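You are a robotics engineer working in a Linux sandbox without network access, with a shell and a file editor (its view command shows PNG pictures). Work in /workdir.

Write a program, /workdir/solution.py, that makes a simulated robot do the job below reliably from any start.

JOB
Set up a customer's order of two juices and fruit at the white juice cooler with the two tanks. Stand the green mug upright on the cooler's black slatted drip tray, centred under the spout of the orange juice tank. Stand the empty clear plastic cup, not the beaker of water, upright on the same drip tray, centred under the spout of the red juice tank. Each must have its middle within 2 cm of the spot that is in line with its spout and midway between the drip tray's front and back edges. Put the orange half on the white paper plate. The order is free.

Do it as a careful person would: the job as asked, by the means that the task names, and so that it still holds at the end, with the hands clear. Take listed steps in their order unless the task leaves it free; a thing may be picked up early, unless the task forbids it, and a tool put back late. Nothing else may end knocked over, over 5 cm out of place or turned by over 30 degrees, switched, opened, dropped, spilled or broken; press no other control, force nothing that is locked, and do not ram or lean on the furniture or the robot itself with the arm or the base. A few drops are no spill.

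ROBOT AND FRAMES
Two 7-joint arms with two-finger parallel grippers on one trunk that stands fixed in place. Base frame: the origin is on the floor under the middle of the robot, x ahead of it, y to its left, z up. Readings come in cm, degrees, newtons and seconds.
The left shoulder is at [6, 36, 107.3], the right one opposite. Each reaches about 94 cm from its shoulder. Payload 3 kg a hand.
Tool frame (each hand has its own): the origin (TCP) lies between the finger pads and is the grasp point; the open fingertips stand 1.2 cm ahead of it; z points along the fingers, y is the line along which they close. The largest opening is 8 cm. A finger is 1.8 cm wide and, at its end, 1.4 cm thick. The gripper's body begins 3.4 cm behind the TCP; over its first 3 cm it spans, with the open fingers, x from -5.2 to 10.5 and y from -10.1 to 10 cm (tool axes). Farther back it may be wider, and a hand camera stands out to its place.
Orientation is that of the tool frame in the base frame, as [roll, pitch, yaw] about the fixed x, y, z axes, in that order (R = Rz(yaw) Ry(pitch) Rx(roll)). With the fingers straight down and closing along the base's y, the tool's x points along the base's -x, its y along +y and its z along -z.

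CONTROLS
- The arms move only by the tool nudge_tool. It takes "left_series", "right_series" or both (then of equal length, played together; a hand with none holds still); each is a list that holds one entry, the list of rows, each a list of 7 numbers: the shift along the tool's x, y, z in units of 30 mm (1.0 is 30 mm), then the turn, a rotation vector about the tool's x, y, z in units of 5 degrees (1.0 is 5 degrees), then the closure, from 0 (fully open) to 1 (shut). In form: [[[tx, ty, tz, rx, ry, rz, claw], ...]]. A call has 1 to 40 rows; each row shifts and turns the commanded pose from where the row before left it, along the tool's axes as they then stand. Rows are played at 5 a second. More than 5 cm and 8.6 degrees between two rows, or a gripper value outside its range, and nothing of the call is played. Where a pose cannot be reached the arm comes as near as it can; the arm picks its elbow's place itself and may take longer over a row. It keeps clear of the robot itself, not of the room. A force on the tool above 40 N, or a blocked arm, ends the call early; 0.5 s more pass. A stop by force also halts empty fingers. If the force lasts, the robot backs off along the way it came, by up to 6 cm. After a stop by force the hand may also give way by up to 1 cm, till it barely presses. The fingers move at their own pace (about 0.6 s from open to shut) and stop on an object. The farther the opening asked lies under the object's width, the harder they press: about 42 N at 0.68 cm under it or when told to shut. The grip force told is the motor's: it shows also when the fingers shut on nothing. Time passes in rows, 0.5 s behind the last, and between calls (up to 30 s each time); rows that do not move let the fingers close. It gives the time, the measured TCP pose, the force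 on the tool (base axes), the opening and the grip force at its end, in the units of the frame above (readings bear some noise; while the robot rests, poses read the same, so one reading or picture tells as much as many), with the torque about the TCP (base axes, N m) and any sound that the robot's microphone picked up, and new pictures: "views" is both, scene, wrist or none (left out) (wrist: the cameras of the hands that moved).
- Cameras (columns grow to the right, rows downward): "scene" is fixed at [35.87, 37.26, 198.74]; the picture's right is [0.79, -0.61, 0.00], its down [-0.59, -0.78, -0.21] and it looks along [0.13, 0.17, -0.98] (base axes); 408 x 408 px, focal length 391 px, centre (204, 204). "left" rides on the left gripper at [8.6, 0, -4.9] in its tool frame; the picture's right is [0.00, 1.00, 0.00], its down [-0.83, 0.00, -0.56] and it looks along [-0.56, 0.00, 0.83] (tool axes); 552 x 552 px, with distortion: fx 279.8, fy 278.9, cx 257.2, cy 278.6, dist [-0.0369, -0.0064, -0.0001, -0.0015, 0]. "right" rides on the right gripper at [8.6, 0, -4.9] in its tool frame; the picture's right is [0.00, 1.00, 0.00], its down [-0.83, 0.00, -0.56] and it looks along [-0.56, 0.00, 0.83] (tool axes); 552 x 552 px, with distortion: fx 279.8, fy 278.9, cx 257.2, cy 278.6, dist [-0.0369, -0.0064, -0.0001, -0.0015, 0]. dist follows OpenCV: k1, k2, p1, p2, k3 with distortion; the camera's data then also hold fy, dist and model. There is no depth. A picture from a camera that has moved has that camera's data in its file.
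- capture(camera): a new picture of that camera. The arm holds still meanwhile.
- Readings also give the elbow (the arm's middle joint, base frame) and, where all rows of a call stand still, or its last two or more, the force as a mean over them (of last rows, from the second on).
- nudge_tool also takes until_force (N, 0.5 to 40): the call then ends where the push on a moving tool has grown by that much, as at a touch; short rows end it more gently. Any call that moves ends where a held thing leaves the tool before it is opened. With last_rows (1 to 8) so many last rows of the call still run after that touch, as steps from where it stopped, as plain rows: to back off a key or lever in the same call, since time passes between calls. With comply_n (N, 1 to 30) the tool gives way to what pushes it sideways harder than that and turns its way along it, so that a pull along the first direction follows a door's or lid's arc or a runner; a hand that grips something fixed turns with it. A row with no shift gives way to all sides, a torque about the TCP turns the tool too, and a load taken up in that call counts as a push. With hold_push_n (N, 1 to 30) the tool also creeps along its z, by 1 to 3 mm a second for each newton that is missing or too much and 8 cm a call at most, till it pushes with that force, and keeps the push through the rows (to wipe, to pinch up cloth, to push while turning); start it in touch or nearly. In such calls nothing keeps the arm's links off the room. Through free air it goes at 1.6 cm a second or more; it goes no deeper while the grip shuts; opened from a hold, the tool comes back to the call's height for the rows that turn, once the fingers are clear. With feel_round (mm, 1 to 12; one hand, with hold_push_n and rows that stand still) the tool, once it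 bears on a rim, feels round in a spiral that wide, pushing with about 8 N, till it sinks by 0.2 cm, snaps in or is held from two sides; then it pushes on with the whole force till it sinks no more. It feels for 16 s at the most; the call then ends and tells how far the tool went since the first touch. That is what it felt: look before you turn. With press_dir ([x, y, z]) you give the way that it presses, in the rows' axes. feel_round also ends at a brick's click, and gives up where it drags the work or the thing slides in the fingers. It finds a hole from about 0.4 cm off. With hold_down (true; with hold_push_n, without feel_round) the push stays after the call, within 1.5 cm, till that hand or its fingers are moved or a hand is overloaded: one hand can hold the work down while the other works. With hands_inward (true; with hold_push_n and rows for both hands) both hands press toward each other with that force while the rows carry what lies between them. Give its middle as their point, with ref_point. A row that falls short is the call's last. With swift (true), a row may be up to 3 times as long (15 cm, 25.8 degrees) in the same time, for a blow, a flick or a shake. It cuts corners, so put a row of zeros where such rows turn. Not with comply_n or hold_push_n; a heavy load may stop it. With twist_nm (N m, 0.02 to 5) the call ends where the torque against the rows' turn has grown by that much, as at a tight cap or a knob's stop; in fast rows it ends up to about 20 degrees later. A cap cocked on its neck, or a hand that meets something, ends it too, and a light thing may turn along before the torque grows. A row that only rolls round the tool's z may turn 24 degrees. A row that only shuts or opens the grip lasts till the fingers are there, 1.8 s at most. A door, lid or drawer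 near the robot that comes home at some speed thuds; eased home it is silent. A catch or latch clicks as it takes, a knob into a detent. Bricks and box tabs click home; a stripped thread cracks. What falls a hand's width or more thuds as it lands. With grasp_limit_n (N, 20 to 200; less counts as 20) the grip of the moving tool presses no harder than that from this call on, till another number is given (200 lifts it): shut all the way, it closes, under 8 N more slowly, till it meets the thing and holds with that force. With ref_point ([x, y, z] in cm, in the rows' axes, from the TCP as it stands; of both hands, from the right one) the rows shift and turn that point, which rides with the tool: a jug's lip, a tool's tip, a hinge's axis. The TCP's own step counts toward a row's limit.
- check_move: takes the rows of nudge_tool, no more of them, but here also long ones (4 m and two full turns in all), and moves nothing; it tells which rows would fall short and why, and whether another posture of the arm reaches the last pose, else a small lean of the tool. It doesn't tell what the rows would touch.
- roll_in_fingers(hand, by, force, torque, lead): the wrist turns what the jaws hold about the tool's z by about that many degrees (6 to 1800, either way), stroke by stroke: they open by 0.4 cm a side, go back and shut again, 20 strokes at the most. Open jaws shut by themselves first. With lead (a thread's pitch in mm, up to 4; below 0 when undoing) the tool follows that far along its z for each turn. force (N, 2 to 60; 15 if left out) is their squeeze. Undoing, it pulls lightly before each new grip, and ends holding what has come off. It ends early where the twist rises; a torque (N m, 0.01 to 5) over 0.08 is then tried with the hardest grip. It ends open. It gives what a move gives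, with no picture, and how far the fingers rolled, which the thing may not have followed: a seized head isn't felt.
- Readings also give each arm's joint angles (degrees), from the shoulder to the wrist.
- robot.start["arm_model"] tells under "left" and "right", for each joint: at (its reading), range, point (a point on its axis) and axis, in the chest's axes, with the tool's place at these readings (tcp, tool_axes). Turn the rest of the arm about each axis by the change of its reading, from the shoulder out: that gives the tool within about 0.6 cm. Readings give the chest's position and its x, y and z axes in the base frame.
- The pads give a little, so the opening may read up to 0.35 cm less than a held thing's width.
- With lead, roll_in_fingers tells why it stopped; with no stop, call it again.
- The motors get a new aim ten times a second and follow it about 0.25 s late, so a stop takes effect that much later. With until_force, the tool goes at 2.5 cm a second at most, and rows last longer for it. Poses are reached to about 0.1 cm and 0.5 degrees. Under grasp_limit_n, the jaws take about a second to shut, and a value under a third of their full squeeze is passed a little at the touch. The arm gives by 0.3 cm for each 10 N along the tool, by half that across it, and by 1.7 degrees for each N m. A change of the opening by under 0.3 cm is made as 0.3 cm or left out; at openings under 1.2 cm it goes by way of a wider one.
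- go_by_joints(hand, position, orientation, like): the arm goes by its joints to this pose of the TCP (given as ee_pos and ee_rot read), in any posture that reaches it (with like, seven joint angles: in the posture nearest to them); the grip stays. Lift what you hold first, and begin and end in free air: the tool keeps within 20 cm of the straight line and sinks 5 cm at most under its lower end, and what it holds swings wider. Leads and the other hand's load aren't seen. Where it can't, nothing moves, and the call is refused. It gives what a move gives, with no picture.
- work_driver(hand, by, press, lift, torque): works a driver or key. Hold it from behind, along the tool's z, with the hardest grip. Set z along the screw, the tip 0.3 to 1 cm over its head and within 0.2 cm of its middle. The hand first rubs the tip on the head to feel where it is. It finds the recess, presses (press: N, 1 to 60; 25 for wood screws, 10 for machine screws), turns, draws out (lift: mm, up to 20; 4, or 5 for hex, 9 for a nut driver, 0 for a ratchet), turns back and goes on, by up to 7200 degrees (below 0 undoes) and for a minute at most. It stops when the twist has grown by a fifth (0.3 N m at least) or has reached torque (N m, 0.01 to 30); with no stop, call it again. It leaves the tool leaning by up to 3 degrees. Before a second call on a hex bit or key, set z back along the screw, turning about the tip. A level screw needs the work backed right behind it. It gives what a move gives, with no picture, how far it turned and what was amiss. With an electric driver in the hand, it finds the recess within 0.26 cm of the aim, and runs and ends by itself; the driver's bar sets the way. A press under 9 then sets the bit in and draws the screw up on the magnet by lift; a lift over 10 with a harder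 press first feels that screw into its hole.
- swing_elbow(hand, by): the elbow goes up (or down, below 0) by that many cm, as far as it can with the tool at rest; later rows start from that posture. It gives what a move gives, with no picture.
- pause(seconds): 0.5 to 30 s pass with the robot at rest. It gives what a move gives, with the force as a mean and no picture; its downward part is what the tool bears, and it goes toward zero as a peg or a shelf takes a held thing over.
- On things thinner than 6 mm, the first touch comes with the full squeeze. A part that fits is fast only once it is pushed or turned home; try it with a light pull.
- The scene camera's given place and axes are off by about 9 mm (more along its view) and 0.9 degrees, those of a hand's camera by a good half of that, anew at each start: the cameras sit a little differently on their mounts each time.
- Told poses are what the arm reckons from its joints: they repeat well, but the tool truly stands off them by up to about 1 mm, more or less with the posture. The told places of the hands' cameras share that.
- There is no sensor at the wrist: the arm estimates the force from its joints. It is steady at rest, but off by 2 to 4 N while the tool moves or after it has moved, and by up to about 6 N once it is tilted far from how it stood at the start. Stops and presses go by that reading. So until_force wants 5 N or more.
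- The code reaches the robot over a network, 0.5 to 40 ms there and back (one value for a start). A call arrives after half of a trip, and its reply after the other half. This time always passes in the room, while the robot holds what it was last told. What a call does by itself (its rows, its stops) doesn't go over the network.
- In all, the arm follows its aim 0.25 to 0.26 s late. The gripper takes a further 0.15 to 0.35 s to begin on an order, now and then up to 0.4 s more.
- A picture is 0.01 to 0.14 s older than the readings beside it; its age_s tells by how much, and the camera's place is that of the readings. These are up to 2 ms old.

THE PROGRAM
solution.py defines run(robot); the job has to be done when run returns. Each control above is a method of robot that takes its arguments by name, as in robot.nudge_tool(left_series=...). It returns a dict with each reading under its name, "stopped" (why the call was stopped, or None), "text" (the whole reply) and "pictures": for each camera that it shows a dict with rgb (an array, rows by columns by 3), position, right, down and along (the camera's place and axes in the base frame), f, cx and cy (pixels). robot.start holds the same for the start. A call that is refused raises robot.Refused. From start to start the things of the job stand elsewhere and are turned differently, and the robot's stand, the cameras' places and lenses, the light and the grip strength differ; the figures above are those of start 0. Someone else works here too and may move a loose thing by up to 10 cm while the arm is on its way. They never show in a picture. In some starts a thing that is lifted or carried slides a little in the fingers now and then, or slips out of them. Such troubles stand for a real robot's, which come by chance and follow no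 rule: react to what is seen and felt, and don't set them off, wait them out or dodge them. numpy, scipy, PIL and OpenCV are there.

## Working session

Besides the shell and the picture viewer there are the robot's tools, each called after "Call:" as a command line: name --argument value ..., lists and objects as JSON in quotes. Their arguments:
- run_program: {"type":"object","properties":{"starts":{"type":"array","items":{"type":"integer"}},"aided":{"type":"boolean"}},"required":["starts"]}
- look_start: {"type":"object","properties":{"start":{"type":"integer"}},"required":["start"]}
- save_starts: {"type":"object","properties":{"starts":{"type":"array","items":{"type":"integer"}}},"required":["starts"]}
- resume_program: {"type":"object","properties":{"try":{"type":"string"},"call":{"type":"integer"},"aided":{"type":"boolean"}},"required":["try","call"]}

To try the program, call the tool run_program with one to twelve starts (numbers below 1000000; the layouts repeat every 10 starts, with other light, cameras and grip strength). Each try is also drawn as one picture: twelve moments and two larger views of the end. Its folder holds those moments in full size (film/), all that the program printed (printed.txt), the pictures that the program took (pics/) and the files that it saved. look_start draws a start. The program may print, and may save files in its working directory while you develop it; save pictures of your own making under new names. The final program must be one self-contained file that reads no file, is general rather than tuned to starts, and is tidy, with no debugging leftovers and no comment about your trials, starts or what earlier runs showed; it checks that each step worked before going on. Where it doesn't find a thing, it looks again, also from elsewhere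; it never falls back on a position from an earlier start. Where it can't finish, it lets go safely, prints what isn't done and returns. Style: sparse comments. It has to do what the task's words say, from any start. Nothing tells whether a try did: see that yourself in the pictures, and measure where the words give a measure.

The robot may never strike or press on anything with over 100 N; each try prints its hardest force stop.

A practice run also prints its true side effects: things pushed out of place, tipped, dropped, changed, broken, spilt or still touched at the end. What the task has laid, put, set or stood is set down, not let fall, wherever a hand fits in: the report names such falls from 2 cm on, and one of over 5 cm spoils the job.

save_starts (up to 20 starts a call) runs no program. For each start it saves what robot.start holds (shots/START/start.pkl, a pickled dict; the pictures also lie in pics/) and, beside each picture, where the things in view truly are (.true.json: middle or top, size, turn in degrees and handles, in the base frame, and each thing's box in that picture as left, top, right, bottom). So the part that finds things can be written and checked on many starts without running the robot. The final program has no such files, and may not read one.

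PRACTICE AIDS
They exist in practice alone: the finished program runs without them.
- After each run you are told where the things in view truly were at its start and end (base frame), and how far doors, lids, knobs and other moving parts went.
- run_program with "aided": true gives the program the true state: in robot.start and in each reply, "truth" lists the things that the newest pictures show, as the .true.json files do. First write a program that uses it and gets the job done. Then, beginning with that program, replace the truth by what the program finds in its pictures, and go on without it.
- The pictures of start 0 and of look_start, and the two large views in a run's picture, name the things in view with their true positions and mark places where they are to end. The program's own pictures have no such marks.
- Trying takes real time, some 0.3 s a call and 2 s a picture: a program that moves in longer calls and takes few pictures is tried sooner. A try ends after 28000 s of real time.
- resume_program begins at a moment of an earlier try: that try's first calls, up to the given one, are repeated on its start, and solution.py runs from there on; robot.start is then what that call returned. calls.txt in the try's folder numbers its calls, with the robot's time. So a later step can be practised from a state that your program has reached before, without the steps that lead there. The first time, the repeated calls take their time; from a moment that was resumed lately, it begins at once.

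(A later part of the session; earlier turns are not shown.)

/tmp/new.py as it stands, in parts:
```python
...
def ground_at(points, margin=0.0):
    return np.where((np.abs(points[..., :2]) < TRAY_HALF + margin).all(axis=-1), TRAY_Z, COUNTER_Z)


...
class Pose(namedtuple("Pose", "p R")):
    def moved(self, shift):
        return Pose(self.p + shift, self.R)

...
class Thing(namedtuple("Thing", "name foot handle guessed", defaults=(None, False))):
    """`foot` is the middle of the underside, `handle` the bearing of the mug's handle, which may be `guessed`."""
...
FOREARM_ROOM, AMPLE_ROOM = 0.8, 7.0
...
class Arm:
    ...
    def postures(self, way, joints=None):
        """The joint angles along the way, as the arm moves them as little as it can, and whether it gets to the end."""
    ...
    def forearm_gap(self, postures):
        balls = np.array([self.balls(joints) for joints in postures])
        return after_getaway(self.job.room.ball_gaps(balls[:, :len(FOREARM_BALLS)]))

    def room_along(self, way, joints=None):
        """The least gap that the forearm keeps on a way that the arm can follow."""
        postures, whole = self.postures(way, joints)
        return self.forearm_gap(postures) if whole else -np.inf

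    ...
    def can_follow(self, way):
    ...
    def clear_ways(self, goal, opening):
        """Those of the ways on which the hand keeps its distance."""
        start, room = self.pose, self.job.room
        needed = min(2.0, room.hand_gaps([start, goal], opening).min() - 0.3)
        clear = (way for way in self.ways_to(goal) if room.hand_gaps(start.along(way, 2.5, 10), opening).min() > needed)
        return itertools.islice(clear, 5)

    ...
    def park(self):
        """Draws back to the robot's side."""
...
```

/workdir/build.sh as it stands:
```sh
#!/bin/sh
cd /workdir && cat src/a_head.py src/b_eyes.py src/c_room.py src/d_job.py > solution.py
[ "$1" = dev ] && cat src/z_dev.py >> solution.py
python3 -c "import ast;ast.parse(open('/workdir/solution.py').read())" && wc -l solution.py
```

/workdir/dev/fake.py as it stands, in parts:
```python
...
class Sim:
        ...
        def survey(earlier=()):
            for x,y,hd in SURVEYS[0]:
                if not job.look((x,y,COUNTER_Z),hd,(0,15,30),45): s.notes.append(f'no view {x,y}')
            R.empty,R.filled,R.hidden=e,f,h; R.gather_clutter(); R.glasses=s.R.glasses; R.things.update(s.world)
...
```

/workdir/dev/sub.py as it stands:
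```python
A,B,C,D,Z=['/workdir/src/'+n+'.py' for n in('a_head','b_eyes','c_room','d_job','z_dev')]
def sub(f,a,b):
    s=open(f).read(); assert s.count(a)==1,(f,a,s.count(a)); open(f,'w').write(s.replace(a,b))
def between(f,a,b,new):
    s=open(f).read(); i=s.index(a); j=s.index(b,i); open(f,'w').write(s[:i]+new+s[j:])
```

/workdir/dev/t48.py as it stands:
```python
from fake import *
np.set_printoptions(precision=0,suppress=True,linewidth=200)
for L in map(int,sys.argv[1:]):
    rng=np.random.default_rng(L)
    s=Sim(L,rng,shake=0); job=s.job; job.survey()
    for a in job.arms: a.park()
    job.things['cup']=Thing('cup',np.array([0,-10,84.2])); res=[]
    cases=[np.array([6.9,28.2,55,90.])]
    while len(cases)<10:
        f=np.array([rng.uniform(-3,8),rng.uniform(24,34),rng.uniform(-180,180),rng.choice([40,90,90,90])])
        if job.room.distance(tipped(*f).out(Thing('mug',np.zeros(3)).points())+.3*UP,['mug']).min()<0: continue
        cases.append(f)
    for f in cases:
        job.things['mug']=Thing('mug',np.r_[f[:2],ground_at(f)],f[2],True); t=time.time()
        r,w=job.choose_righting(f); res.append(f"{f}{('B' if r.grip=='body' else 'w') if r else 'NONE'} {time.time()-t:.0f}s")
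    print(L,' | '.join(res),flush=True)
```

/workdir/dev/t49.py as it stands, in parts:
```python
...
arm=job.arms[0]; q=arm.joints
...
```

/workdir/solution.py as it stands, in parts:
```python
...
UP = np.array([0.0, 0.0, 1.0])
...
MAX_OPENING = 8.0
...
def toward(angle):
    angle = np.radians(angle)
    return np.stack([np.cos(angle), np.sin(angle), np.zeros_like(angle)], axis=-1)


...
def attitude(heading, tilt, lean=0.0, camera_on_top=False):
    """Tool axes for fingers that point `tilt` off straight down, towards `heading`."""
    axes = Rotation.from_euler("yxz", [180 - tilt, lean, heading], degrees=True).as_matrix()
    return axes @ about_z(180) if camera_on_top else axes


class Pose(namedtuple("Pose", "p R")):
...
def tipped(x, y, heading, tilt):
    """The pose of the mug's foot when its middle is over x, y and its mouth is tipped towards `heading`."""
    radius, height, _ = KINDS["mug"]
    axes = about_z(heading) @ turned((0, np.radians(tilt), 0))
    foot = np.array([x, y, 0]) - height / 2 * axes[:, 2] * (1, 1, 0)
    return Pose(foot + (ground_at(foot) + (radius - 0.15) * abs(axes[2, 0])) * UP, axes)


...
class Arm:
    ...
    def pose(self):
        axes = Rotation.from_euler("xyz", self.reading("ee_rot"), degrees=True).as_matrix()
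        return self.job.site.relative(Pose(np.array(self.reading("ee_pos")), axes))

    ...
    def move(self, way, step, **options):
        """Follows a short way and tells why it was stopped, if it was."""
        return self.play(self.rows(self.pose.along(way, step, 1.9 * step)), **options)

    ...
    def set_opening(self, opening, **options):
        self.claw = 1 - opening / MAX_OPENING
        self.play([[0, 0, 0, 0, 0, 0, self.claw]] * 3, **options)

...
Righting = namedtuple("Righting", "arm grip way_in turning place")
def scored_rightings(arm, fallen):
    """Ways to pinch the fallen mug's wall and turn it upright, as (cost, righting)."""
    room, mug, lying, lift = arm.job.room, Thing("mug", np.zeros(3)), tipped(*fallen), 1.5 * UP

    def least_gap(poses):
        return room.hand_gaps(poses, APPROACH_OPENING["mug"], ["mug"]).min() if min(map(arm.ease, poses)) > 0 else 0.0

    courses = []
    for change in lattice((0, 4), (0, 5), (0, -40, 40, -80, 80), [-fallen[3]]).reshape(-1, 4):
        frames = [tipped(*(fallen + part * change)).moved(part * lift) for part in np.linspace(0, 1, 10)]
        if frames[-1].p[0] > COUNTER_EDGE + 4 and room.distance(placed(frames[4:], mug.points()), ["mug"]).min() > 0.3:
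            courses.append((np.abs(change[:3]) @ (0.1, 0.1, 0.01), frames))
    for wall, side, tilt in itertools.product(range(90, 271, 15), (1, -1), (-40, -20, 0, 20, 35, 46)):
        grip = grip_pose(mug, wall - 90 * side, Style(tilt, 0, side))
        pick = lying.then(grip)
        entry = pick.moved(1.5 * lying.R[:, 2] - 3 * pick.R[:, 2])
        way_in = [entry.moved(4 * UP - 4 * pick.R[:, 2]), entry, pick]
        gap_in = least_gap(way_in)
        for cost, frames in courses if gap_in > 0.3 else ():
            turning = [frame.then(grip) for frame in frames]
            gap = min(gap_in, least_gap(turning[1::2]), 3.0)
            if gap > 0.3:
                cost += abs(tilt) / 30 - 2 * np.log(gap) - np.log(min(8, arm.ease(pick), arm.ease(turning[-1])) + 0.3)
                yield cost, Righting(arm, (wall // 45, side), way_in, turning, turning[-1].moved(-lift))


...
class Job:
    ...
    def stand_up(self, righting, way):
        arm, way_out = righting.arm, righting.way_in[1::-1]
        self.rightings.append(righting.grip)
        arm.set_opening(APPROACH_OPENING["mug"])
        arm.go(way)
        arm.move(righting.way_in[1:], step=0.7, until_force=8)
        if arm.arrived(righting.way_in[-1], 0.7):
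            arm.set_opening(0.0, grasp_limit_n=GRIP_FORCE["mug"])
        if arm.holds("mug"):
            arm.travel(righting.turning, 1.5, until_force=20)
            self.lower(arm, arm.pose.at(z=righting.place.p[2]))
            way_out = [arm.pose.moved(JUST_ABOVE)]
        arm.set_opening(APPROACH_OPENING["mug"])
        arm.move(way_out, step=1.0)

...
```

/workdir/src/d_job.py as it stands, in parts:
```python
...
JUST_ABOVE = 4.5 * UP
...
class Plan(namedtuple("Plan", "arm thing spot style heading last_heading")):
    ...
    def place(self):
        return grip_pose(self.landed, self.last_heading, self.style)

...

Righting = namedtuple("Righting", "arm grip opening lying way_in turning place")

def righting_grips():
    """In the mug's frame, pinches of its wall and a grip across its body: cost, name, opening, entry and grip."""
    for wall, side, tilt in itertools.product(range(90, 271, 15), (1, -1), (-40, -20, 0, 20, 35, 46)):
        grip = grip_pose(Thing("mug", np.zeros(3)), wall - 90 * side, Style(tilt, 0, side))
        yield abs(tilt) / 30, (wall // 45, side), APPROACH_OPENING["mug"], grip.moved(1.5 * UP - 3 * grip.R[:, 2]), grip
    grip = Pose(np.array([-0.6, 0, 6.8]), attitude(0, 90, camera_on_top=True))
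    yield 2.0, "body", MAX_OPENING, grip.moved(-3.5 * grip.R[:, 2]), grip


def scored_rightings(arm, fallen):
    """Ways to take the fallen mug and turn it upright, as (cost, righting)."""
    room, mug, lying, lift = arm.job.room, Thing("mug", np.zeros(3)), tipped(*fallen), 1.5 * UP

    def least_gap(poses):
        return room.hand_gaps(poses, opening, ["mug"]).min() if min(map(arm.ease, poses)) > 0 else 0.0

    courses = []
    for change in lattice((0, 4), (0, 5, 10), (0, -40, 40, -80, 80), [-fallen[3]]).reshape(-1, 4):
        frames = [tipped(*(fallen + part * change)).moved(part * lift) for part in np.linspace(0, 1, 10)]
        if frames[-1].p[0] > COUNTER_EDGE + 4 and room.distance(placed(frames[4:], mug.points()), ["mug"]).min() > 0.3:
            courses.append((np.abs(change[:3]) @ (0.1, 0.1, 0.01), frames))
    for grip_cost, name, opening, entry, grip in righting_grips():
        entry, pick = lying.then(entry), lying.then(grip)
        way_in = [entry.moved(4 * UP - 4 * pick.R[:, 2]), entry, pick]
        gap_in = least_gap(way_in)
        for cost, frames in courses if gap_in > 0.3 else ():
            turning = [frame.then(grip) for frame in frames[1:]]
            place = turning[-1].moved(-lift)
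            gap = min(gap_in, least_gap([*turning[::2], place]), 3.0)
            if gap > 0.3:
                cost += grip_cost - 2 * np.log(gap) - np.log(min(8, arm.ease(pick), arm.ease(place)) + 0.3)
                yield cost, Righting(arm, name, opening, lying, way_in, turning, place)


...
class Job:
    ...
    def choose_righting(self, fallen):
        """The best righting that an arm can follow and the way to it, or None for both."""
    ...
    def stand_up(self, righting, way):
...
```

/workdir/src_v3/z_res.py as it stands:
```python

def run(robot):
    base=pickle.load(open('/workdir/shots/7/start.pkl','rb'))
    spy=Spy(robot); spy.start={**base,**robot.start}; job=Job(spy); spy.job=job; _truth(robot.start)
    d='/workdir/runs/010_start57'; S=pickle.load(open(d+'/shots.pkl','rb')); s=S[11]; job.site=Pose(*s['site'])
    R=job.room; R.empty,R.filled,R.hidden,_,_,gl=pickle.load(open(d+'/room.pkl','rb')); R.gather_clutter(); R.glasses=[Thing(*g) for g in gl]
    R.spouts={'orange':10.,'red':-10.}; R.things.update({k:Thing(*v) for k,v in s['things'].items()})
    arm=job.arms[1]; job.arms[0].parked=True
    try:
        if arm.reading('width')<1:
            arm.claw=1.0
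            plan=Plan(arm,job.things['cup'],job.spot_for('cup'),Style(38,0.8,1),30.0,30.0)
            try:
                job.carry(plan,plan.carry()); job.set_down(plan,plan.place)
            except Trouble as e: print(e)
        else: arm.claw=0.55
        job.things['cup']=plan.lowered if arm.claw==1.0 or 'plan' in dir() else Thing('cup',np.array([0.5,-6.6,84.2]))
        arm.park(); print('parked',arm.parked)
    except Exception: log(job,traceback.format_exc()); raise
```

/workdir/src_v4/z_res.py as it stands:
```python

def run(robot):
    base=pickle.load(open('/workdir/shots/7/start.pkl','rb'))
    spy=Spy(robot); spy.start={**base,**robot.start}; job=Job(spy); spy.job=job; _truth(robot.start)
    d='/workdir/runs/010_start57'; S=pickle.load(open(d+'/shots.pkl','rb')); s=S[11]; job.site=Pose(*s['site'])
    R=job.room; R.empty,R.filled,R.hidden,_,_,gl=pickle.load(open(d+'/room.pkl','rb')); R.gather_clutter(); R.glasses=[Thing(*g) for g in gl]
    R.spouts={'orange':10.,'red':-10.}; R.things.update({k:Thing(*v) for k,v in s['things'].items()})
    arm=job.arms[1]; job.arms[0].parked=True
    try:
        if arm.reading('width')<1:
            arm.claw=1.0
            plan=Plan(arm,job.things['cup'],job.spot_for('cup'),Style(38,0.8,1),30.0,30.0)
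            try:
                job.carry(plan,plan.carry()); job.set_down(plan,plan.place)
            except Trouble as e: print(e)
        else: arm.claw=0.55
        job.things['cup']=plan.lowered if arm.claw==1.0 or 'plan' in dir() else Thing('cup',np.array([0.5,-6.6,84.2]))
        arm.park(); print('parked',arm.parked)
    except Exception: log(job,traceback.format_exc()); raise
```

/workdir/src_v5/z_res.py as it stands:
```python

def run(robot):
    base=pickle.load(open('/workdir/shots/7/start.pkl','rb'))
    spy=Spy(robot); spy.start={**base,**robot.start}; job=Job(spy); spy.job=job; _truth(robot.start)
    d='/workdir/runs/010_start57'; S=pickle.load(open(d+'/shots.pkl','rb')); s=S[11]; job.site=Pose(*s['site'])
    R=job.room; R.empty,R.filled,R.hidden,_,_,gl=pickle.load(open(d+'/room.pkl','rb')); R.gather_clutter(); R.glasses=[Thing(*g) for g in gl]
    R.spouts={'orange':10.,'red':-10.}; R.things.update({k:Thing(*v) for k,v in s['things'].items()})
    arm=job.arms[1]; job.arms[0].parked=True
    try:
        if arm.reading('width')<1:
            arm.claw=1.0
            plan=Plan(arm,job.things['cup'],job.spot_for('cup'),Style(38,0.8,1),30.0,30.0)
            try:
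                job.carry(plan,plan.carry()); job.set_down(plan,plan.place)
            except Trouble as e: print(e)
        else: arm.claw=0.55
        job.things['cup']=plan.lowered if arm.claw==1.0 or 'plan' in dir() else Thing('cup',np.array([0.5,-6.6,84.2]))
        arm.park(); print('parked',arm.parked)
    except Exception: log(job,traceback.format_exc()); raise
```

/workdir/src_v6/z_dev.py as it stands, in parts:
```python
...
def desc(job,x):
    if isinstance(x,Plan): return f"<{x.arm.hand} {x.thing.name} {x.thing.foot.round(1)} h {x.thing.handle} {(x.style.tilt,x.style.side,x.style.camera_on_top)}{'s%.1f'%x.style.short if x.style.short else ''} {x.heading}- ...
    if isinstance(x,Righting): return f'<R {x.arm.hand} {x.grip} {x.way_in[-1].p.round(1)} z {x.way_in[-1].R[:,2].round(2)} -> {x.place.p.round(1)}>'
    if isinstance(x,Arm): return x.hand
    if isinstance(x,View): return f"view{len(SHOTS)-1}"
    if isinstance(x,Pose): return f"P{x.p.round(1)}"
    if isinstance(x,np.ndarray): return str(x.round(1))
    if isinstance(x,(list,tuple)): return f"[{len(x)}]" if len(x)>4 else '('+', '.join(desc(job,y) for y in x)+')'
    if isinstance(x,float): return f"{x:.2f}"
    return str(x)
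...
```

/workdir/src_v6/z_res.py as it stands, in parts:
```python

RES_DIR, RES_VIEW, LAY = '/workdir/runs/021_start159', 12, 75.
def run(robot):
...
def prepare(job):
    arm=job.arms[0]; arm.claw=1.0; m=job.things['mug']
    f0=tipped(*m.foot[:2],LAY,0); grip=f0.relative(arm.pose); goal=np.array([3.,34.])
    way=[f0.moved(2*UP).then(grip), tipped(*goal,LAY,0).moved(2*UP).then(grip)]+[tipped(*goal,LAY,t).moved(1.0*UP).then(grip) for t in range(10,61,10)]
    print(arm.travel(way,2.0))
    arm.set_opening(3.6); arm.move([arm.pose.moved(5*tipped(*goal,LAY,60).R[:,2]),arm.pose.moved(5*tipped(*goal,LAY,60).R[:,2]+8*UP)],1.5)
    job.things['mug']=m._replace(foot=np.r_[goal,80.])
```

```bash
cd /workdir/dev && cat >> t49.py <<'E'
def explain():
  for c,r in sorted(scored_rightings(arm,f),key=lambda e:e[0]):
    rest=[*r.way_in,*r.turning,r.place.moved(JUST_ABOVE)]
    out=[]
    for way in arm.clear_ways(rest[0],r.opening):
        P,ok=arm.postures(way+rest); P0,ok0=arm.postures(way)
        out.append((ok0,ok,round(float(arm.forearm_gap(P)),1),P[-1].round(0)))
    print(r.grip,r.place.p,r.place.R[:,2]); [print('   ',o) for o in out]
print(arm.joints, arm.model['range'].T); explain()
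E
python3 t49.py
```

```text
[ 5.62 29.48 43.86 89.86] 5.6542418003082275 [array([ 5.48, 29.4 , 42.57, 90.  ]), array([ 5.43, 29.15, 44.1 , 90.  ]), array([ 5.45, 29.75, 45.14, 90.  ])]
left 6 [(np.float64(2.2), 'body'), (np.float64(2.4), 'body'), (np.float64(2.8), 'body'), (np.float64(2.9), 'body'), (np.float64(2.9), 'body'), (np.float64(4.7), 'body')]
right 0 []
None
[-56.79 -87.41  65.84 128.7   88.87  81.67 -32.75] [[-164.  -99. -164.    6. -164.  -33. -209.]
 [ 164.   99.  164.  174.  164.  179.  119.]]
body [ 5.03 39.44 86.8 ] [1.   0.07 0.  ]
    (True, False, -1.1, array([-100.,  -98.,  109.,   86.,  114.,   -5., -196.]))
    (False, False, 2.8, array([-134.,  -69.,   90.,   34.,   81.,  106., -115.]))
    (False, False, 2.8, array([-134.,  -69.,   90.,   34.,   81.,  106., -115.]))
    (False, False, 2.8, array([-134.,  -69.,   90.,   34.,   81.,  106., -115.]))
    (True, False, -1.1, array([-100.,  -98.,  109.,   86.,  114.,   -5., -196.]))
body [ 5.14 39.84 86.8 ] [ 0.81 -0.59  0.  ]
    (True, False, -1.1, array([ -97.,  -99.,   98.,   93.,  122.,   32., -209.]))
    (False, False, 2.8, array([-134.,  -69.,   90.,   34.,   81.,  106., -115.]))
    (False, False, 2.8, array([-134.,  -69.,   90.,   34.,   81.,  106., -115.]))
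    (False, False, 2.8, array([-134.,  -69.,   90.,   34.,   81.,  106., -115.]))
    (True, False, -1.1, array([ -97.,  -99.,   98.,   94.,  123.,   33., -209.]))
body [ 9.14 39.84 86.8 ] [ 0.81 -0.59  0.  ]
    (True, False, -1.1, array([-101.,  -98.,   98.,   88.,  120.,   31., -207.]))
    (False, False, 2.8, array([-134.,  -69.,   90.,   34.,   81.,  106., -115.]))
    (False, False, 2.8, array([-134.,  -69.,   90.,   34.,   81.,  106., -115.]))
    (False, False, 2.8, array([-134.,  -69.,   90.,   34.,   81.,  106., -115.]))
    (True, False, -1.1, array([-101.,  -99.,   97.,   88.,  121.,   32., -207.]))
body [ 5.19 39.07 86.8 ] [0.72 0.69 0.  ]
    (True, True, -1.1, array([-97., -97., 101.,  91.,  -8.,  36., -72.]))
    (False, False, 2.8, array([-134.,  -69.,   90.,   34.,   81.,  106., -115.]))
    (False, False, 2.8, array([-134.,  -69.,   90.,   34.,   81.,  106., -115.]))
    (False, False, 2.8, array([-134.,  -69.,   90.,   34.,   81.,  106., -115.]))
    (True, True, -1.1, array([-97., -96., 101.,  91., -10.,  36., -71.]))
body [ 9.03 39.44 86.8 ] [1.   0.07 0.  ]
    (True, False, -1.1, array([-106.,  -97.,  111.,   82.,   95.,   -6., -180.]))
    (False, False, 2.8, array([-134.,  -69.,   90.,   34.,   81.,  106., -115.]))
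    (False, False, 2.8, array([-134.,  -69.,   90.,   34.,   81.,  106., -115.]))
    (False, False, 2.8, array([-134.,  -69.,   90.,   34.,   81.,  106., -115.]))
    (True, False, -1.1, array([-106.,  -98.,  110.,   82.,   95.,   -6., -180.]))
body [ 5.14 34.84 86.8 ] [ 0.81 -0.59  0.  ]
    (True, False, -1.1, array([ -97.,  -99.,   98.,   89.,  123.,   28., -209.]))
    (False, False, 2.8, array([-134.,  -69.,   90.,   34.,   81.,  106., -115.]))
    (False, False, 2.8, array([-134.,  -69.,   90.,   34.,   81.,  106., -115.]))
    (False, False, 2.8, array([-134.,  -69.,   90.,   34.,   81.,  106., -115.]))
    (True, False, -1.1, array([ -97.,  -99.,   98.,   89.,  123.,   28., -209.]))
```

```bash
cd /workdir/dev && python3 - <<'E'
from sub import *
between(D,'    def choose_righting(self','    def stand_up(','''    def choose_righting(self, fallen):
        """The best righting that an arm can follow from its rest and the way to it, or None for both."""
        for arm in self.arms:
            arm.park()
        choices = [(cost + 2 * self.rightings.count(righting.grip), righting) for arm in self.arms
                   for cost, righting in (scored_rightings(arm, fallen) if len(self.rightings) < 4 else ())]
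        for _, righting in sorted(choices, key=lambda choice: choice[0])[:30]:
            arm, rest = righting.arm, [*righting.way_in, *righting.turning, righting.place.moved(JUST_ABOVE)]
            for way in arm.clear_ways(rest[0], righting.opening):
                if arm.room_along(way + rest) > 1.5 * FOREARM_ROOM and arm.can_follow(way + rest):
                    return righting, way
        return None, None

''')
E
cat > t50.py <<'E'
from fake import *
np.set_printoptions(precision=0,suppress=True,linewidth=200)
for L in range(10):
    s=Sim(L,np.random.default_rng(L),shake=0); job=s.job; job.survey()
    job.things['cup']=Thing('cup',np.array([0,-10,84.2])); f=np.array([5.6,29.5,44,90.])
    job.things['mug']=Thing('mug',np.r_[f[:2],ground_at(f)],f[2],True); t=time.time()
    r,w=job.choose_righting(f); print(L,r and (r.arm.hand,r.grip,r.place.p,r.arm.postures(w+r.way_in)[0][-1],r.arm.postures(w+r.way_in+r.turning)[0][-1]),flush=True)
E
python3 t50.py; grep -n "pick_up" ../runs/029_start233/log.txt; awk '$2>=133 && $2<=141' ../runs/029_start233/calls.txt
```

```text
0 ('left', (2, 1), array([ 3., 37., 88.]), array([-63.,  37.,  20., 106.,  19.,  72.,  35.]), array([ 46.,  37., -79., 146., -52.,   6., 117.]))
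1 ('left', (2, 1), array([ 3., 37., 88.]), array([ 7., 58., 19., 69., 23., 77., 54.]), array([ 55.,  34., -21., 105., -49.,  47., 118.]))
2 ('left', (2, 1), array([ 3., 37., 88.]), array([-47.,  35.,   3., 106.,  28.,  76.,  28.]), array([ 46.,  37., -79., 146., -51.,   6., 116.]))
3 ('left', 'body', array([ 5., 39., 87.]), array([  14.,   67.,   20.,   49.,  -20.,   67., -106.]), array([  49.,   47.,  -27.,  104., -139.,   53.,   -5.]))
4 ('left', (2, 1), array([ 3., 37., 88.]), array([-0., 57., 34., 81., 13., 66., 62.]), array([ 70.,  36., -31., 106., -40.,  48., 118.]))
5 ('left', (2, 1), array([ 3., 37., 88.]), array([ 3., 46., 18., 90., 27., 70., 47.]), array([ 82.,  34., -50., 122., -38.,  34., 115.]))
6 ('left', (2, 1), array([ 3., 37., 88.]), array([ 3., 46., 17., 90., 27., 70., 47.]), array([ 82.,  34., -51., 122., -38.,  34., 114.]))
7 ('left', (2, 1), array([ 3., 37., 88.]), array([ 11.,  39.,  21., 105.,  35.,  58.,  49.]), array([ 99.,  34., -52., 122., -29.,  44., 118.]))
8 ('left', 'body', array([ 5., 39., 87.]), array([  11.,   59.,   15.,   61.,  -15.,   61., -110.]), array([  54.,   49.,  -37.,  107., -142.,   51.,    5.]))
9 ('left', (5, -1), array([ 6., 36., 88.]), array([-3., 64., 26., 62., 30., 69., 28.]), array([ 64.,  47., -51., 115., -20.,  -3.,  70.]))
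36:[73/188]   pick_up(<right cup [-3.7 39.1 80. ] h None (30, 1, False) 15.0->15.0>) -> None
80:[138/374]   pick_up(<left mug [ 4.1 36.2 80. ] h -100.0 (30, 1, False) 15.0->15.0>) -> None
103:[177/499]   pick_up(<left orange [18.7 43.3 80. ] h None (25, 0, True) -7.5->-7.5>) -> None
75 133.5 s nudge_tool
76 133.5 s capture
77 135.9 s nudge_tool
78 137.6 s nudge_tool
79 138.9 s nudge_tool
```

```bash
cd /workdir && python3 - <<'E'
s=open('src/z_res.py').read()
s=s.replace("RES_DIR, RES_VIEW, LAY = '/workdir/runs/021_start159', 12, 75.","RES_DIR, RES_VIEW, LAY, GOAL, TIP = '/workdir/runs/029_start233', 16, 35., (3.5,29.), 51")
s=s.replace("goal=np.array([3.,34.])","goal=np.array(GOAL)").replace("for t in range(10,61,10)]","for t in range(10,TIP,10)]")
s=s.replace("arm.set_opening(3.6); arm.move([arm.pose.moved(5*tipped(*goal,LAY,60).R[:,2]),arm.pose.moved(5*tipped(*goal,LAY,60).R[:,2]+8*UP)],1.5)","arm.set_opening(3.6); arm.move([arm.pose.moved(5*tipped(*goal,LAY,TIP).R[:,2]),arm.pose.moved(5*tipped(*goal,LAY,TIP).R[:,2]+8*UP)],1.5)")
open('src/z_res.py','w').write(s)
E
./build.sh dev && cat src/z_res.py >> solution.py
```

```text
1687 solution.py
```

Call:
resume_program --try "029_start233" --call 78 --aided true

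```text
start 233: the program ran to its end; ended at 167 s after 18 calls; force stops 0; side effects: tea mug tipped; picture: runs/037_start233/film.png
truly, at the start (base frame, cm): mug middle [83.6, 3.3, 84.7], turned -90.0 degrees; left juice cooler drip tray top [71.5, -17.0, 84.2], turned -90.0 degrees; clear drink cup middle [68.0, 12.1, 84.8], turned 11.0 degrees; right juice cooler drip tray top [71.5, -37.0, 84.2], turned -90.0 degrees; orange half middle [90.2, 16.2, 81.7], turned -12.0 degrees; paper plate middle [75.4, 43.8, 80.9], turned 73.0 degrees; left juice cooler paddle middle [75.6, -17.0, 103.6], turned to -0.0 degrees (shut 0.0, open 22.0); right juice cooler paddle middle [75.6, -37.0, 103.6], turned to -0.0 degrees (shut 0.0, open 22.0)
truly, at the end (base frame, cm): mug middle [81.7, -1.9, 83.1], turned -67.0 degrees; left juice cooler drip tray top [71.5, -17.0, 84.2], turned -90.0 degrees; clear drink cup middle [71.4, -37.0, 89.0], turned 11.0 degrees; right juice cooler drip tray top [71.5, -37.0, 84.2], turned -90.0 degrees; orange half middle [90.2, 16.2, 81.7], turned -12.0 degrees; paper plate middle [75.4, 43.8, 80.9], turned 73.0 degrees
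truly, parts that move: left juice cooler paddle turns from 0 (shut) to 22 (open) degrees: -0 at the start, -0 to -0 on the way, -0 at the end; right juice cooler paddle turns from 0 (shut) to 22 (open) degrees: -0 at the start, -0 to -0 on the way, -0 at the end; kettle switch turns from 0 (shut) to 14 (open) degrees: 0 at the start, 0 to 0 on the way, 0 at the end; kettle lid turns from 0 (shut) to 82 (open) degrees: -0 at the start, -0 to -0 on the way, -0 at the end; bun steamer door turns from 0 (shut) to 110 (open) degrees: 0 at the start, 0 to 0 on the way, 0 at the end
None
The mug has fallen over and could not be stood up.
Done: the cup is under the red juice's spout.
Not done: the mug is not under the orange juice's spout.
Not done: the orange is not on the plate.
```

```bash
cd /workdir && cp final_v6.py solution.py; d=$(ls -d runs/* | tail -1); echo $d; cut -c1-210 $d/log.txt | head -90
```

```text
runs/037_start233
[138/341]       left 17 rows -> [ 4.  33.4 88.6] w 0.62 F [1.2, 1.5, -2.7]  
[142/344]       left 3 rows -> [ 4.3 33.5 88.1] w 0.62 F [0.4, 0.7, -2.8]  
[144/348]       left 3 rows -> [ 4.3 33.5 88.1] w 3.62 F [0.0, 0.2, -0.2]  
[145/354]       left 10 rows -> [ 7.5 35.7 99.3] w 3.62 F [-0.4, 2.2, 0.6]  
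[148/357]       right 2 rows -> [-39.2 -41.1 118. ] w 3.6 F [1.0, 0.4, -0.1]  
[149/364]       left 8 rows -> [ -7.5  29.  101. ] w 3.62 F [0.0, 0.2, -1.9]  
[151/365]   look([ 3.5 29.  83. ], 0, (10, 25, 0), 28) -> view0
[151/365]   update(mug, view0) -> None now [ 3.5 29.  80. ] h -100.0 miss 19.77 TRUE [ 9.46 26.93 76.9 ] h -67 tilt 89
[151/371]       left 4 rows -> [-14.4  20.6 108.9] w 3.62 F [0.5, 1.3, 1.0]  
[153/372]   look([ 3.5 29.  83. ], 25, (10, 25, 0), 40) -> view1
[153/373]   update(mug, view1) -> None now [ 3.5 29.  80. ] h -100.0 miss 19.77 TRUE [ 9.46 26.93 76.9 ] h -67 tilt 89
[153/382]       left 8 rows -> [ -7.8  34.2 113.2] w 3.62 F [1.0, 0.1, 0.1]  
[156/383]   look([ 3.5 29.  83. ], -25, (10, 25, 0), 40) -> view2
[156/383]   update(mug, view2) -> None now [ 3.5 29.  80. ] h -100.0 miss 19.77 TRUE [ 9.46 26.93 76.9 ] h -67 tilt 89
[156/412]       left 13 rows -> [-31.1  78.  116.6] w 3.62 F [1.2, 0.5, 0.0]  
[166/416]       left 5 rows -> [-39.9  94.8 118.1] w 3.62 F [-0.2, 0.7, 0.7]  
[167/416]   choose_righting([ 9.5 26.7 24.2 90. ]) -> (None, None)
[167/416] look_for(mug) -> None
[167/416] look_for(mug) -> None
```

```bash
cd /workdir && sed -i "s/16, 35., (3.5,29.), 51/16, 50., (0.5,30.), 51/" src/z_res.py && ./build.sh dev && cat src/z_res.py >> solution.py
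```

```text
1687 solution.py
```

Call:
resume_program --try "029_start233" --call 78 --aided true

```text
start 233: the program ran to its end; ended at 164 s after 18 calls; force stops 0; side effects: tea mug tipped; picture: runs/038_start233/film.png
truly, at the start (base frame, cm): mug middle [83.6, 3.3, 84.7], turned -90.0 degrees; left juice cooler drip tray top [71.5, -17.0, 84.2], turned -90.0 degrees; clear drink cup middle [68.0, 12.1, 84.8], turned 11.0 degrees; right juice cooler drip tray top [71.5, -37.0, 84.2], turned -90.0 degrees; orange half middle [90.2, 16.2, 81.7], turned -12.0 degrees; paper plate middle [75.4, 43.8, 80.9], turned 73.0 degrees; left juice cooler paddle middle [75.6, -17.0, 103.6], turned to -0.0 degrees (shut 0.0, open 22.0); right juice cooler paddle middle [75.6, -37.0, 103.6], turned to -0.0 degrees (shut 0.0, open 22.0)
truly, at the end (base frame, cm): mug middle [80.9, 0.6, 83.1], turned -49.0 degrees; left juice cooler drip tray top [71.5, -17.0, 84.2], turned -90.0 degrees; clear drink cup middle [71.4, -37.0, 89.0], turned 11.0 degrees; right juice cooler drip tray top [71.5, -37.0, 84.2], turned -90.0 degrees; orange half middle [90.2, 16.2, 81.7], turned -12.0 degrees; paper plate middle [75.4, 43.8, 80.9], turned 73.0 degrees
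truly, parts that move: left juice cooler paddle turns from 0 (shut) to 22 (open) degrees: -0 at the start, -0 to -0 on the way, -0 at the end; right juice cooler paddle turns from 0 (shut) to 22 (open) degrees: -0 at the start, -0 to -0 on the way, -0 at the end; kettle switch turns from 0 (shut) to 14 (open) degrees: 0 at the start, 0 to 0 on the way, 0 at the end; kettle lid turns from 0 (shut) to 82 (open) degrees: -0 at the start, -0 to -0 on the way, -0 at the end
None
The mug has fallen over and could not be stood up.
Done: the cup is under the red juice's spout.
Not done: the mug is not under the orange juice's spout.
Not done: the orange is not on the plate.
```

```bash
cd /workdir && cp final_v6.py solution.py; d=$(ls -d runs/* | tail -1); echo $d; cut -c1-210 $d/log.txt | tail -n +12 | head -90
```

```text
runs/038_start233
[152/52]       left 8 rows -> [-10.8  35.2 113.2] w 3.62 F [0.6, -0.9, -0.7]  
[154/53]   look([ 0.5 30.  83. ], -25, (10, 25, 0), 40) -> view2
[154/53]   update(mug, view2) -> None now [ 0.5 30.  80. ] h -100.0 miss 20.44 TRUE [ 8.14 29.11 76.9 ] h -49 tilt 89
[154/75]       left 13 rows -> [-32.   78.2 116.8] w 3.62 F [0.1, 0.4, 0.8]  
[162/81]       left 5 rows -> [-39.7  94.7 118.2] w 3.62 F [0.2, 0.4, 0.0]  
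[164/81]   choose_righting([ 8.3 28.9 41.8 90. ]) -> (None, None)
[164/81] look_for(mug) -> None
[164/81] look_for(mug) -> None
```

```bash
cd /workdir/dev && python3 - <<'E'
from sub import *
sub(D,'''    grip = Pose(np.array([-0.6, 0, 6.8]), attitude(0, 90, camera_on_top=True))
    yield 2.0, "body", MAX_OPENING, grip.moved(-3.5 * grip.R[:, 2]), grip
''','''    for slant in (0.0, -15.0, 15.0, -28.0, 28.0):
        grip = Pose(6.8 * UP - 0.6 * toward(slant), attitude(slant, 90, camera_on_top=True))
        yield 2 + abs(slant) / 15, np.sign(slant), MAX_OPENING, grip.moved(-3.5 * grip.R[:, 2]), grip
''')
sub(D,"cost, name, opening, entry and grip.","cost, kind, opening, entry and grip.")
sub(D,"for grip_cost, name, opening, entry, grip in","for grip_cost, kind, opening, entry, grip in")
sub(D,"Righting(arm, name, opening","Righting(arm, kind, opening")
sub(D,'''namedtuple("Righting", "arm grip opening''','''namedtuple("Righting", "arm kind opening''')
sub(D,"self.rightings.count(righting.grip)","self.rightings.count(righting.kind)")
sub(D,"self.rightings.append(righting.grip)","self.rightings.append(righting.kind)")
sub(D,"yield 2 + abs(slant) / 15, np.sign(slant), MAX_OPENING","yield 2 + abs(slant) / 15, slant, MAX_OPENING")
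sub(Z,"{x.arm.hand} {x.grip}","{x.arm.hand} {x.kind}")
E
sed -i "s/('B' if r.grip=='body' else 'w')/(f'B{r.kind:.0f}' if r.opening==8 else 'w')/" t48.py; cd .. && ./build.sh dev && cat src/z_res.py >> solution.py
```

```text
1688 solution.py
```

Call:
resume_program --try "029_start233" --call 78 --aided true

```text
start 233: the program ran to its end; ended at 297 s after 92 calls; force stops 0; side effects: none; picture: runs/039_start233/film.png
truly, at the start (base frame, cm): mug middle [83.6, 3.3, 84.7], turned -90.0 degrees; left juice cooler drip tray top [71.5, -17.0, 84.2], turned -90.0 degrees; clear drink cup middle [68.0, 12.1, 84.8], turned 11.0 degrees; right juice cooler drip tray top [71.5, -37.0, 84.2], turned -90.0 degrees; orange half middle [90.2, 16.2, 81.7], turned -12.0 degrees; paper plate middle [75.4, 43.8, 80.9], turned 73.0 degrees; left juice cooler paddle middle [75.6, -17.0, 103.6], turned to -0.0 degrees (shut 0.0, open 22.0); right juice cooler paddle middle [75.6, -37.0, 103.6], turned to -0.0 degrees (shut 0.0, open 22.0)
truly, at the end (base frame, cm): mug middle [71.9, -17.7, 88.9], turned -60.0 degrees; left juice cooler drip tray top [71.5, -17.0, 84.2], turned -90.0 degrees; clear drink cup middle [71.4, -37.0, 89.0], turned 11.0 degrees; right juice cooler drip tray top [71.5, -37.0, 84.2], turned -90.0 degrees; orange half middle [90.2, 16.2, 81.7], turned -12.0 degrees; paper plate middle [75.4, 43.8, 80.9], turned 73.0 degrees
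truly, parts that move: left juice cooler paddle turns from 0 (shut) to 22 (open) degrees: -0 at the start, -0 to -0 on the way, -0 at the end; right juice cooler paddle turns from 0 (shut) to 22 (open) degrees: -0 at the start, -0 to -0 on the way, -0 at the end; kettle switch turns from 0 (shut) to 14 (open) degrees: 0 at the start, 0 to 0 on the way, 0 at the end; kettle lid turns from 0 (shut) to 82 (open) degrees: -0 at the start, -0 to -0 on the way, -0 at the end; fourth cardboard box right flap turns from -90 (shut) to 60 (open) degrees: 5 at the start, 5 to 5 on the way, 5 at the end
None
Standing the fallen mug up.
Standing the fallen mug up.
Done: the cup is under the red juice's spout.
Done: the mug is under the orange juice's spout.
Not done: the orange is not on the plate.
```

```bash
cd /workdir && cp final_v6.py solution.py; d=$(ls -d runs/* | tail -1); echo $d; cut -c1-210 $d/log.txt | tail -n +14 | head -70
```

```text
runs/039_start233
[154/53]   update(mug, view2) -> None now [ 0.5 30.  80. ] h -100.0 miss 20.44 TRUE [ 8.35 29.42 76.9 ] h -45 tilt 89
[154/74]       left 13 rows -> [-31.8  78.3 116.7] w 3.62 F [0.9, 0.7, -0.1]  
[161/78]       left 5 rows -> [-39.9  94.9 118.1] w 3.62 F [0.6, -0.2, 1.5]  
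[163/80]   choose_righting([ 8.6 29.3 45.1 90. ]) -> (<R left -28.0 [ 9.8 30.9 84.3] z [ 0.33 -0.33 -0.88] -> [ 8.  34.1 86.8]>, (P[-16.3  64.2 106.5], P[ 7.3 33.4 94.9]))
[163/84]       left 3 rows -> [-39.9  94.9 118.1] w 7.97 F [0.5, 1.9, 0.3]  
[165/91]       left 10 rows -> [-18.4  66.8 107.7] w 7.97 F [-1.2, 1.1, -0.3]  
[167/100]       left 10 rows -> [ 3.1 39.2 97.2] w 7.97 F [-1.8, 0.8, -1.3]  
[171/103]       left 2 rows -> [ 7.3 33.4 94.7] w 7.97 F [-2.1, 0.1, -0.6]  
[172/127]       left 17 rows -> [10.2 31.2 84.7] w 8.0 F [-0.3, 0.8, 0.0]  
[179/131]       left 3 rows -> [10.2 31.2 84.7] w 7.9 F [-0.5, 0.7, -0.7]  
[180/143]       left 19 rows -> [ 9.4 31.9 89. ] w 0.0 F [-2.3, -0.8, 11.4] stopped in row 12 (left hand): the held thing left the tool; the commanded pose is now the measured one 
[184/147]       left 12 rows -> [ 9.5 32.  89. ] w 0.0 F [-1.5, 0.7, -0.9] stopped in row 3 (left hand): touch 
[185/147]   lower -> 2.15
[185/152]       left 3 rows -> [ 9.4 32.1 89. ] w 7.97 F [0.1, 0.9, -0.3]  
[187/156]       left 6 rows -> [ 7.  32.1 93.5] w 7.97 F [1.4, 1.7, -0.8]  
[188/156]   stand_up(<R left -28.0 [ 9.8 30.9 84.3] z [ 0.33 -0.33 -0.88] -> [ 8.  34.1 86.8]>, (P[-16.3  64.2 106.5], P[ 7.3 33.4 94.9])) -> None
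[188/165]       left 11 rows -> [ 1.9 30.5 97.6] w 7.97 F [0.9, 0.1, -1.0]  
[191/172]       left 9 rows -> [ -2.4  29.3 100.9] w 7.97 F [0.9, 1.7, 0.2]  
[194/174]     look([ 8.6 29.3 83. ], 0, (10, 25, 0), 28) -> view4
[194/174]     update(mug, view4) -> None now [ 8.56 29.28 80.  ] h 45.07079067424287? miss 23.26 TRUE [10.67 30.43 76.9 ] h -54 tilt 89
[194/179]       left 4 rows -> [ -9.5  21.  109. ] w 7.97 F [0.0, 0.4, -0.2]  
[195/180]     look([ 8.6 29.3 83. ], 25, (10, 25, 0), 40) -> view5
[195/180]     update(mug, view5) -> None now [ 8.56 29.28 80.  ] h 45.07079067424287? miss 23.26 TRUE [10.67 30.43 76.9 ] h -54 tilt 89
[195/186]       left 8 rows -> [ -2.8  34.4 113.1] w 7.97 F [-0.5, 0.6, 0.6]  
[198/187]     look([ 8.6 29.3 83. ], -25, (10, 25, 0), 40) -> view6
[198/187]     update(mug, view6) -> None now [ 8.56 29.28 80.  ] h 45.07079067424287? miss 23.26 TRUE [10.67 30.43 76.9 ] h -54 tilt 89
[198/211]       left 12 rows -> [-27.5  74.5 116.5] w 7.97 F [0.9, 0.9, 0.1]  
[206/216]       left 6 rows -> [-39.9  94.8 118. ] w 7.97 F [0.7, -0.4, 1.3]  
[208/221]       UNWIND left [7.0, -40.8, -43.8, 128.2, -26.8, 84.3, -5.9] -> [-19.7, -33.9, -23.7, 128.8, -14.2, 80.8, -17.5] 
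[210/225]       UNWIND left [-19.7, -33.9, -23.7, 128.8, -14.2, 80.8, -17.5] -> [-47.2, -26.9, -3.0, 129.8, -1.5, 76.9, -29.8] 
[211/226]     choose_righting([10.7 30.2 36.  90. ]) -> (<R left -15.0 [12.3 31.6 84.3] z [ 0.15 -0.21 -0.97] -> [10.2 35.  86.8]>, (P[-14.4  64.  106.8], P[11.2 33.1 95.6]))
[211/229]       left 3 rows -> [-39.9  94.8 118. ] w 7.97 F [0.1, 0.4, 1.1]  
[213/233]       left 6 rows -> [-25.9  77.9 111.9] w 7.97 F [0.9, 0.0, 0.9]  
[214/238]       left 6 rows -> [-11.9  61.5 106. ] w 7.97 F [0.6, 0.3, 0.3]  
[217/243]       left 6 rows -> [ 1.9 44.3 99.6] w 7.97 F [1.1, 0.4, 0.5]  
[219/249]       left 4 rows -> [11.2 33.1 95.7] w 7.97 F [0.6, 0.3, 0.6]  
[221/268]       left 17 rows -> [12.8 31.8 84.4] w 7.97 F [0.6, 0.9, -0.9]  
[228/273]       left 3 rows -> [12.8 31.7 84.4] w 7.8 F [-0.5, 3.1, 1.5]  
[230/282]       left 15 rows -> [11.7 33.2 88.1] w 7.8 F [-0.1, 1.6, -3.8]  
[234/291]       left 15 rows -> [10.6 34.6 88.9] w 7.8 F [-1.0, 1.9, -3.9]  
[237/295]       left 6 rows -> [10.2 34.9 88.4] w 7.8 F [-0.3, 1.1, -4.3]  
[239/300]       left 10 rows -> [10.2 34.9 87.4] w 7.78 F [0.2, 0.4, -1.0] stopped in row 7 (left hand): touch 
[241/303]       left 6 rows -> [10.1 34.8 87.3] w 7.78 F [-0.7, 0.6, -1.0] stopped in row 3 (left hand): touch 
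[242/303]   lower -> 0.52
[242/306]       left 3 rows -> [10.1 34.9 87.3] w 8.0 F [-1.5, 0.7, -0.8]  
[243/311]       left 6 rows -> [ 6.9 33.7 89.3] w 8.0 F [0.4, 1.9, -1.6]  
[245/311]     stand_up(<R left -15.0 [12.3 31.6 84.3] z [ 0.15 -0.21 -0.97] -> [10.2 35.  86.8]>, (P[-14.4  64.  106.8], P[11.2 33.1 95.6])) -> None
[245/317]       left 7 rows -> [ 4.7 33.4 93.1] w 8.0 F [0.0, 2.0, -0.5]  
[247/322]       left 7 rows -> [ 2.6 33.3 96.7] w 8.0 F [0.3, 0.7, -0.5]  
[249/327]       left 8 rows -> [  0.2  33.1 101. ] w 8.0 F [0.0, 0.1, -0.4]  
[251/328]       look([10.7 30.2 83. ], 0, (10, 25, 0), 28) -> view8
[251/328]       update(mug, view8) -> 4.82 now [10.28 35.04 80.  ] h 35.0? miss 28.99 TRUE [10.42 35.04 80.  ] h -30 tilt 0
[251/334]       left 6 rows -> [ -7.8  26.7 109. ] w 8.0 F [-0.1, -0.2, -1.1]  
[254/335]       look([10.3 35.  83. ], 25, (10, 25, 0), 40) -> view9
[254/335]       update(mug, view9) -> 0.14 now [10.39 34.95 80.  ] h -30.0 miss 27.36 TRUE [10.42 35.04 80.  ] h -30 tilt 0
[254/335]     look_for(mug) -> None
[254/335]   look_for(mug) -> None
[254/335] look_for(mug) -> None
[254/339]     choose(mug) -> (<left mug [10.4 35.  80. ] h -30.0 (38, 1, False) 30.0->0.0>, (P[-14.   26.7 109. ], P[-14.   31.8 109. ], P[-14.  37. 109.], P[ 6.9 37.  98.9]))
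[254/342]       left 3 rows -> [ -7.7  26.7 109. ] w 3.58 F [0.0, 0.1, -1.6]  
[257/347]       left 9 rows -> [ -3.5  37.  104. ] w 3.58 F [-0.2, 1.7, -0.3]  
[259/350]       left 3 rows -> [ 6.9 37.  98.9] w 3.58 F [-0.9, 0.4, -1.1]  
[260/351]     update(mug, view10) -> 0.29 now [10.53 34.7  80.  ] h -30.0 miss 27.18 TRUE [10.42 35.04 80.  ] h -30 tilt 0
[260/359]       left 7 rows -> [ 8.8 37.7 92.4] w 3.58 F [0.3, 2.3, 0.4]  
[264/360]   approach(mug) -> <left mug [10.5 34.7 80. ] h -30.0 (38, 1, False) 30.0->0.0>
[264/366]       left 9 rows -> [ 8.8 37.7 87.9] w 3.58 F [0.0, 0.8, 0.0]  
[266/368]       left 3 rows -> [ 8.8 37.8 87.9] w 0.65 F [-0.5, 2.8, 0.8]  
[268/368]   pick_up(<left mug [10.5 34.7 80. ] h -30.0 (38, 1, False) 30.0->0.0>) -> None
[268/371]       left 3 rows -> [ 8.8 37.7 90.2] w 0.65 F [0.0, 1.1, -3.8]  
[269/384]       left 10 rows -> [-1.2 30.  90.2] w 0.65 F [0.2, 1.7, -3.8]  
```

```bash
cd /workdir/dev && python3 - <<'E'
from sub import *
sub(D,"6.8 * UP - 0.6 * toward(slant)","6.8 * UP - 0.35 * toward(slant)")
sub(D,"tipped(*fallen), 1.5 * UP","tipped(*fallen), 1.8 * UP")
sub(D,".moved(part * lift) for part in np.linspace(0, 1, 10)]",".moved(min(4 * part, 1) * lift) for part in np.linspace(0, 1, 10)]")
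E
cd .. && awk 'length>120' src/[a-d]_*.py; ./build.sh dev && cat src/z_res.py >> solution.py
```

```text
1688 solution.py
```

Call:
resume_program --try "029_start233" --call 78 --aided true

```text
start 233: the program ran to its end; ended at 249 s after 59 calls; force stops 0; side effects: none; picture: runs/040_start233/film.png
truly, at the start (base frame, cm): mug middle [83.6, 3.3, 84.7], turned -90.0 degrees; left juice cooler drip tray top [71.5, -17.0, 84.2], turned -90.0 degrees; clear drink cup middle [68.0, 12.1, 84.8], turned 11.0 degrees; right juice cooler drip tray top [71.5, -37.0, 84.2], turned -90.0 degrees; orange half middle [90.2, 16.2, 81.7], turned -12.0 degrees; paper plate middle [75.4, 43.8, 80.9], turned 73.0 degrees; left juice cooler paddle middle [75.6, -17.0, 103.6], turned to -0.0 degrees (shut 0.0, open 22.0); right juice cooler paddle middle [75.6, -37.0, 103.6], turned to -0.0 degrees (shut 0.0, open 22.0)
truly, at the end (base frame, cm): mug middle [72.0, -18.0, 88.9], turned -62.0 degrees; left juice cooler drip tray top [71.5, -17.0, 84.2], turned -90.0 degrees; clear drink cup middle [71.4, -37.0, 89.0], turned 11.0 degrees; right juice cooler drip tray top [71.5, -37.0, 84.2], turned -90.0 degrees; orange half middle [90.2, 16.2, 81.7], turned -12.0 degrees; paper plate middle [75.4, 43.8, 80.9], turned 73.0 degrees
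truly, parts that move: left juice cooler paddle turns from 0 (shut) to 22 (open) degrees: -0 at the start, -0 to -0 on the way, -0 at the end; right juice cooler paddle turns from 0 (shut) to 22 (open) degrees: -0 at the start, -0 to -0 on the way, -0 at the end; kettle switch turns from 0 (shut) to 14 (open) degrees: 0 at the start, 0 to 0 on the way, 0 at the end; kettle lid turns from 0 (shut) to 82 (open) degrees: -0 at the start, -0 to -0 on the way, -0 at the end
None
Standing the fallen mug up.
Done: the cup is under the red juice's spout.
Done: the mug is under the orange juice's spout.
Not done: the orange is not on the plate.
```

```bash
cd /workdir && cp final_v6.py solution.py; d=$(ls -d runs/* | tail -1); echo $d; cut -c1-190 $d/log.txt | tail -n +17 | head -24; for r in 027_start217 027_start219 027_start215; do grep -n "pick_up(<left mug\|pick_up(<right mug\|update(mug" runs/$r/log.txt | cut -c1-130 | head -4; done
```

```text
runs/040_start233
[164/71]   choose_righting([ 8.3 27.7 32.8 90. ]) -> (<R left -15.0 [ 9.9 28.9 84.1] z [ 0.14 -0.22 -0.97] -> [ 7.9 37.6 86.8]>, (P[-15.4  62.6 106.7], P[ 8.9 30.5 95.3]))
[164/76]       left 3 rows -> [-39.8  94.9 118. ] w 8.0 F [0.6, 2.3, -0.6]  
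[169/81]       left 6 rows -> [-27.6  78.7 112.4] w 8.0 F [-0.5, 1.5, 1.3]  
[172/85]       left 6 rows -> [-15.5  62.6 106.7] w 8.0 F [0.4, 1.3, 1.1]  
[174/89]       left 6 rows -> [ -3.1  46.6 101. ] w 8.0 F [0.7, -0.1, 0.4]  
[176/92]       left 5 rows -> [ 6.8 33.2 96.3] w 8.0 F [0.9, 0.1, 0.7]  
[177/94]       left 1 rows -> [ 8.9 30.7 95.4] w 8.0 F [0.7, 1.4, 1.1]  
[178/111]       left 17 rows -> [ 9.9 28.8 84.4] w 8.0 F [-1.1, 1.9, 0.7] stopped in row 17 (left hand): touch 
[185/117]       left 3 rows -> [ 9.9 28.8 84.4] w 7.72 F [0.4, 0.5, 0.1]  
[188/127]       left 19 rows -> [ 9.2 33.7 89.5] w 7.72 F [0.7, 0.0, -4.3]  
[192/135]       left 17 rows -> [ 8.  37.5 88.6] w 7.72 F [0.5, -0.2, -3.8]  
[196/141]       left 10 rows -> [ 8.  37.5 86.7] w 7.72 F [-1.5, 2.5, -2.7] stopped in row 10 (left hand): touch 
[199/141]   lower -> -0.12
[199/143]       left 3 rows -> [ 7.9 37.5 86.7] w 8.0 F [-0.8, 1.6, -0.5]  
[200/146]       left 6 rows -> [ 4.6 36.5 88.7] w 8.0 F [-0.7, 1.2, -1.2]  
[202/146]   stand_up(<R left -15.0 [ 9.9 28.9 84.1] z [ 0.14 -0.22 -0.97] -> [ 7.9 37.6 86.8]>, (P[-15.4  62.6 106.7], P[ 8.9 30.5 95.3])) -> None
[202/151]       left 7 rows -> [  3.6  35.4 100.9] w 8.0 F [0.7, 2.4, -0.5]  
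[204/155]       left 7 rows -> [  1.6  32.8 101. ] w 8.0 F [0.6, 2.7, -1.0]  
[206/158]       left 7 rows -> [ -0.6  30.3 100.9] w 8.0 F [1.6, 2.2, 0.1]  
[208/163]       left 8 rows -> [ -2.7  27.7 101.1] w 8.0 F [0.9, 1.7, 1.4]  
[210/164]     look([ 8.3 27.7 83. ], 0, (10, 25, 0), 28) -> view4
[210/164]     update(mug, view4) -> 10.09 now [ 8.19 37.76 80.  ] h -35.0 miss 29.24 TRUE [ 8.44 37.79 80.  ] h -32 tilt 0
[210/164]   look_for(mug) -> None
[210/164] look_for(mug) -> None
55:[112/300]     update(mug, view11) -> 0.56 now [-4.44 45.3  80.  ] h -90.0 miss 35.82
60:[120/315]   pick_up(<left mug [-4.4 45.3 80. ] h -90.0 (30, 1, False) 15.0->30.0>) -> None
71:[140/364]   update(mug, view13, 5.00) -> 0.53 now [ 0.19 11.21 84.2 ] h -80.0 miss 1.23
68:[116/319]     update(mug, view16) -> 0.53 now [ 1.78 52.76 80.  ] h -90.0 miss 43.00
73:[124/332]   pick_up(<left mug [ 1.8 52.8 80. ] h -90.0 (30, 1, False) 45.0->30.0>) -> None
85:[148/389]   update(mug, view18, 5.00) -> 0.28 now [ 0.52 10.9  84.2 ] h -110.0 miss 1.04
54:[108/267]     update(mug, view11) -> 0.18 now [ 3.47 41.85 80.  ] h -95.0 miss 32.31
59:[117/282]   pick_up(<left mug [ 3.5 41.8 80. ] h -95.0 (30, 1, False) 15.0->30.0>) -> None
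71:[137/333]   update(mug, view13, 5.00) -> 0.62 now [ 0.31 11.33 84.2 ] h -80.0 miss 1.37
```

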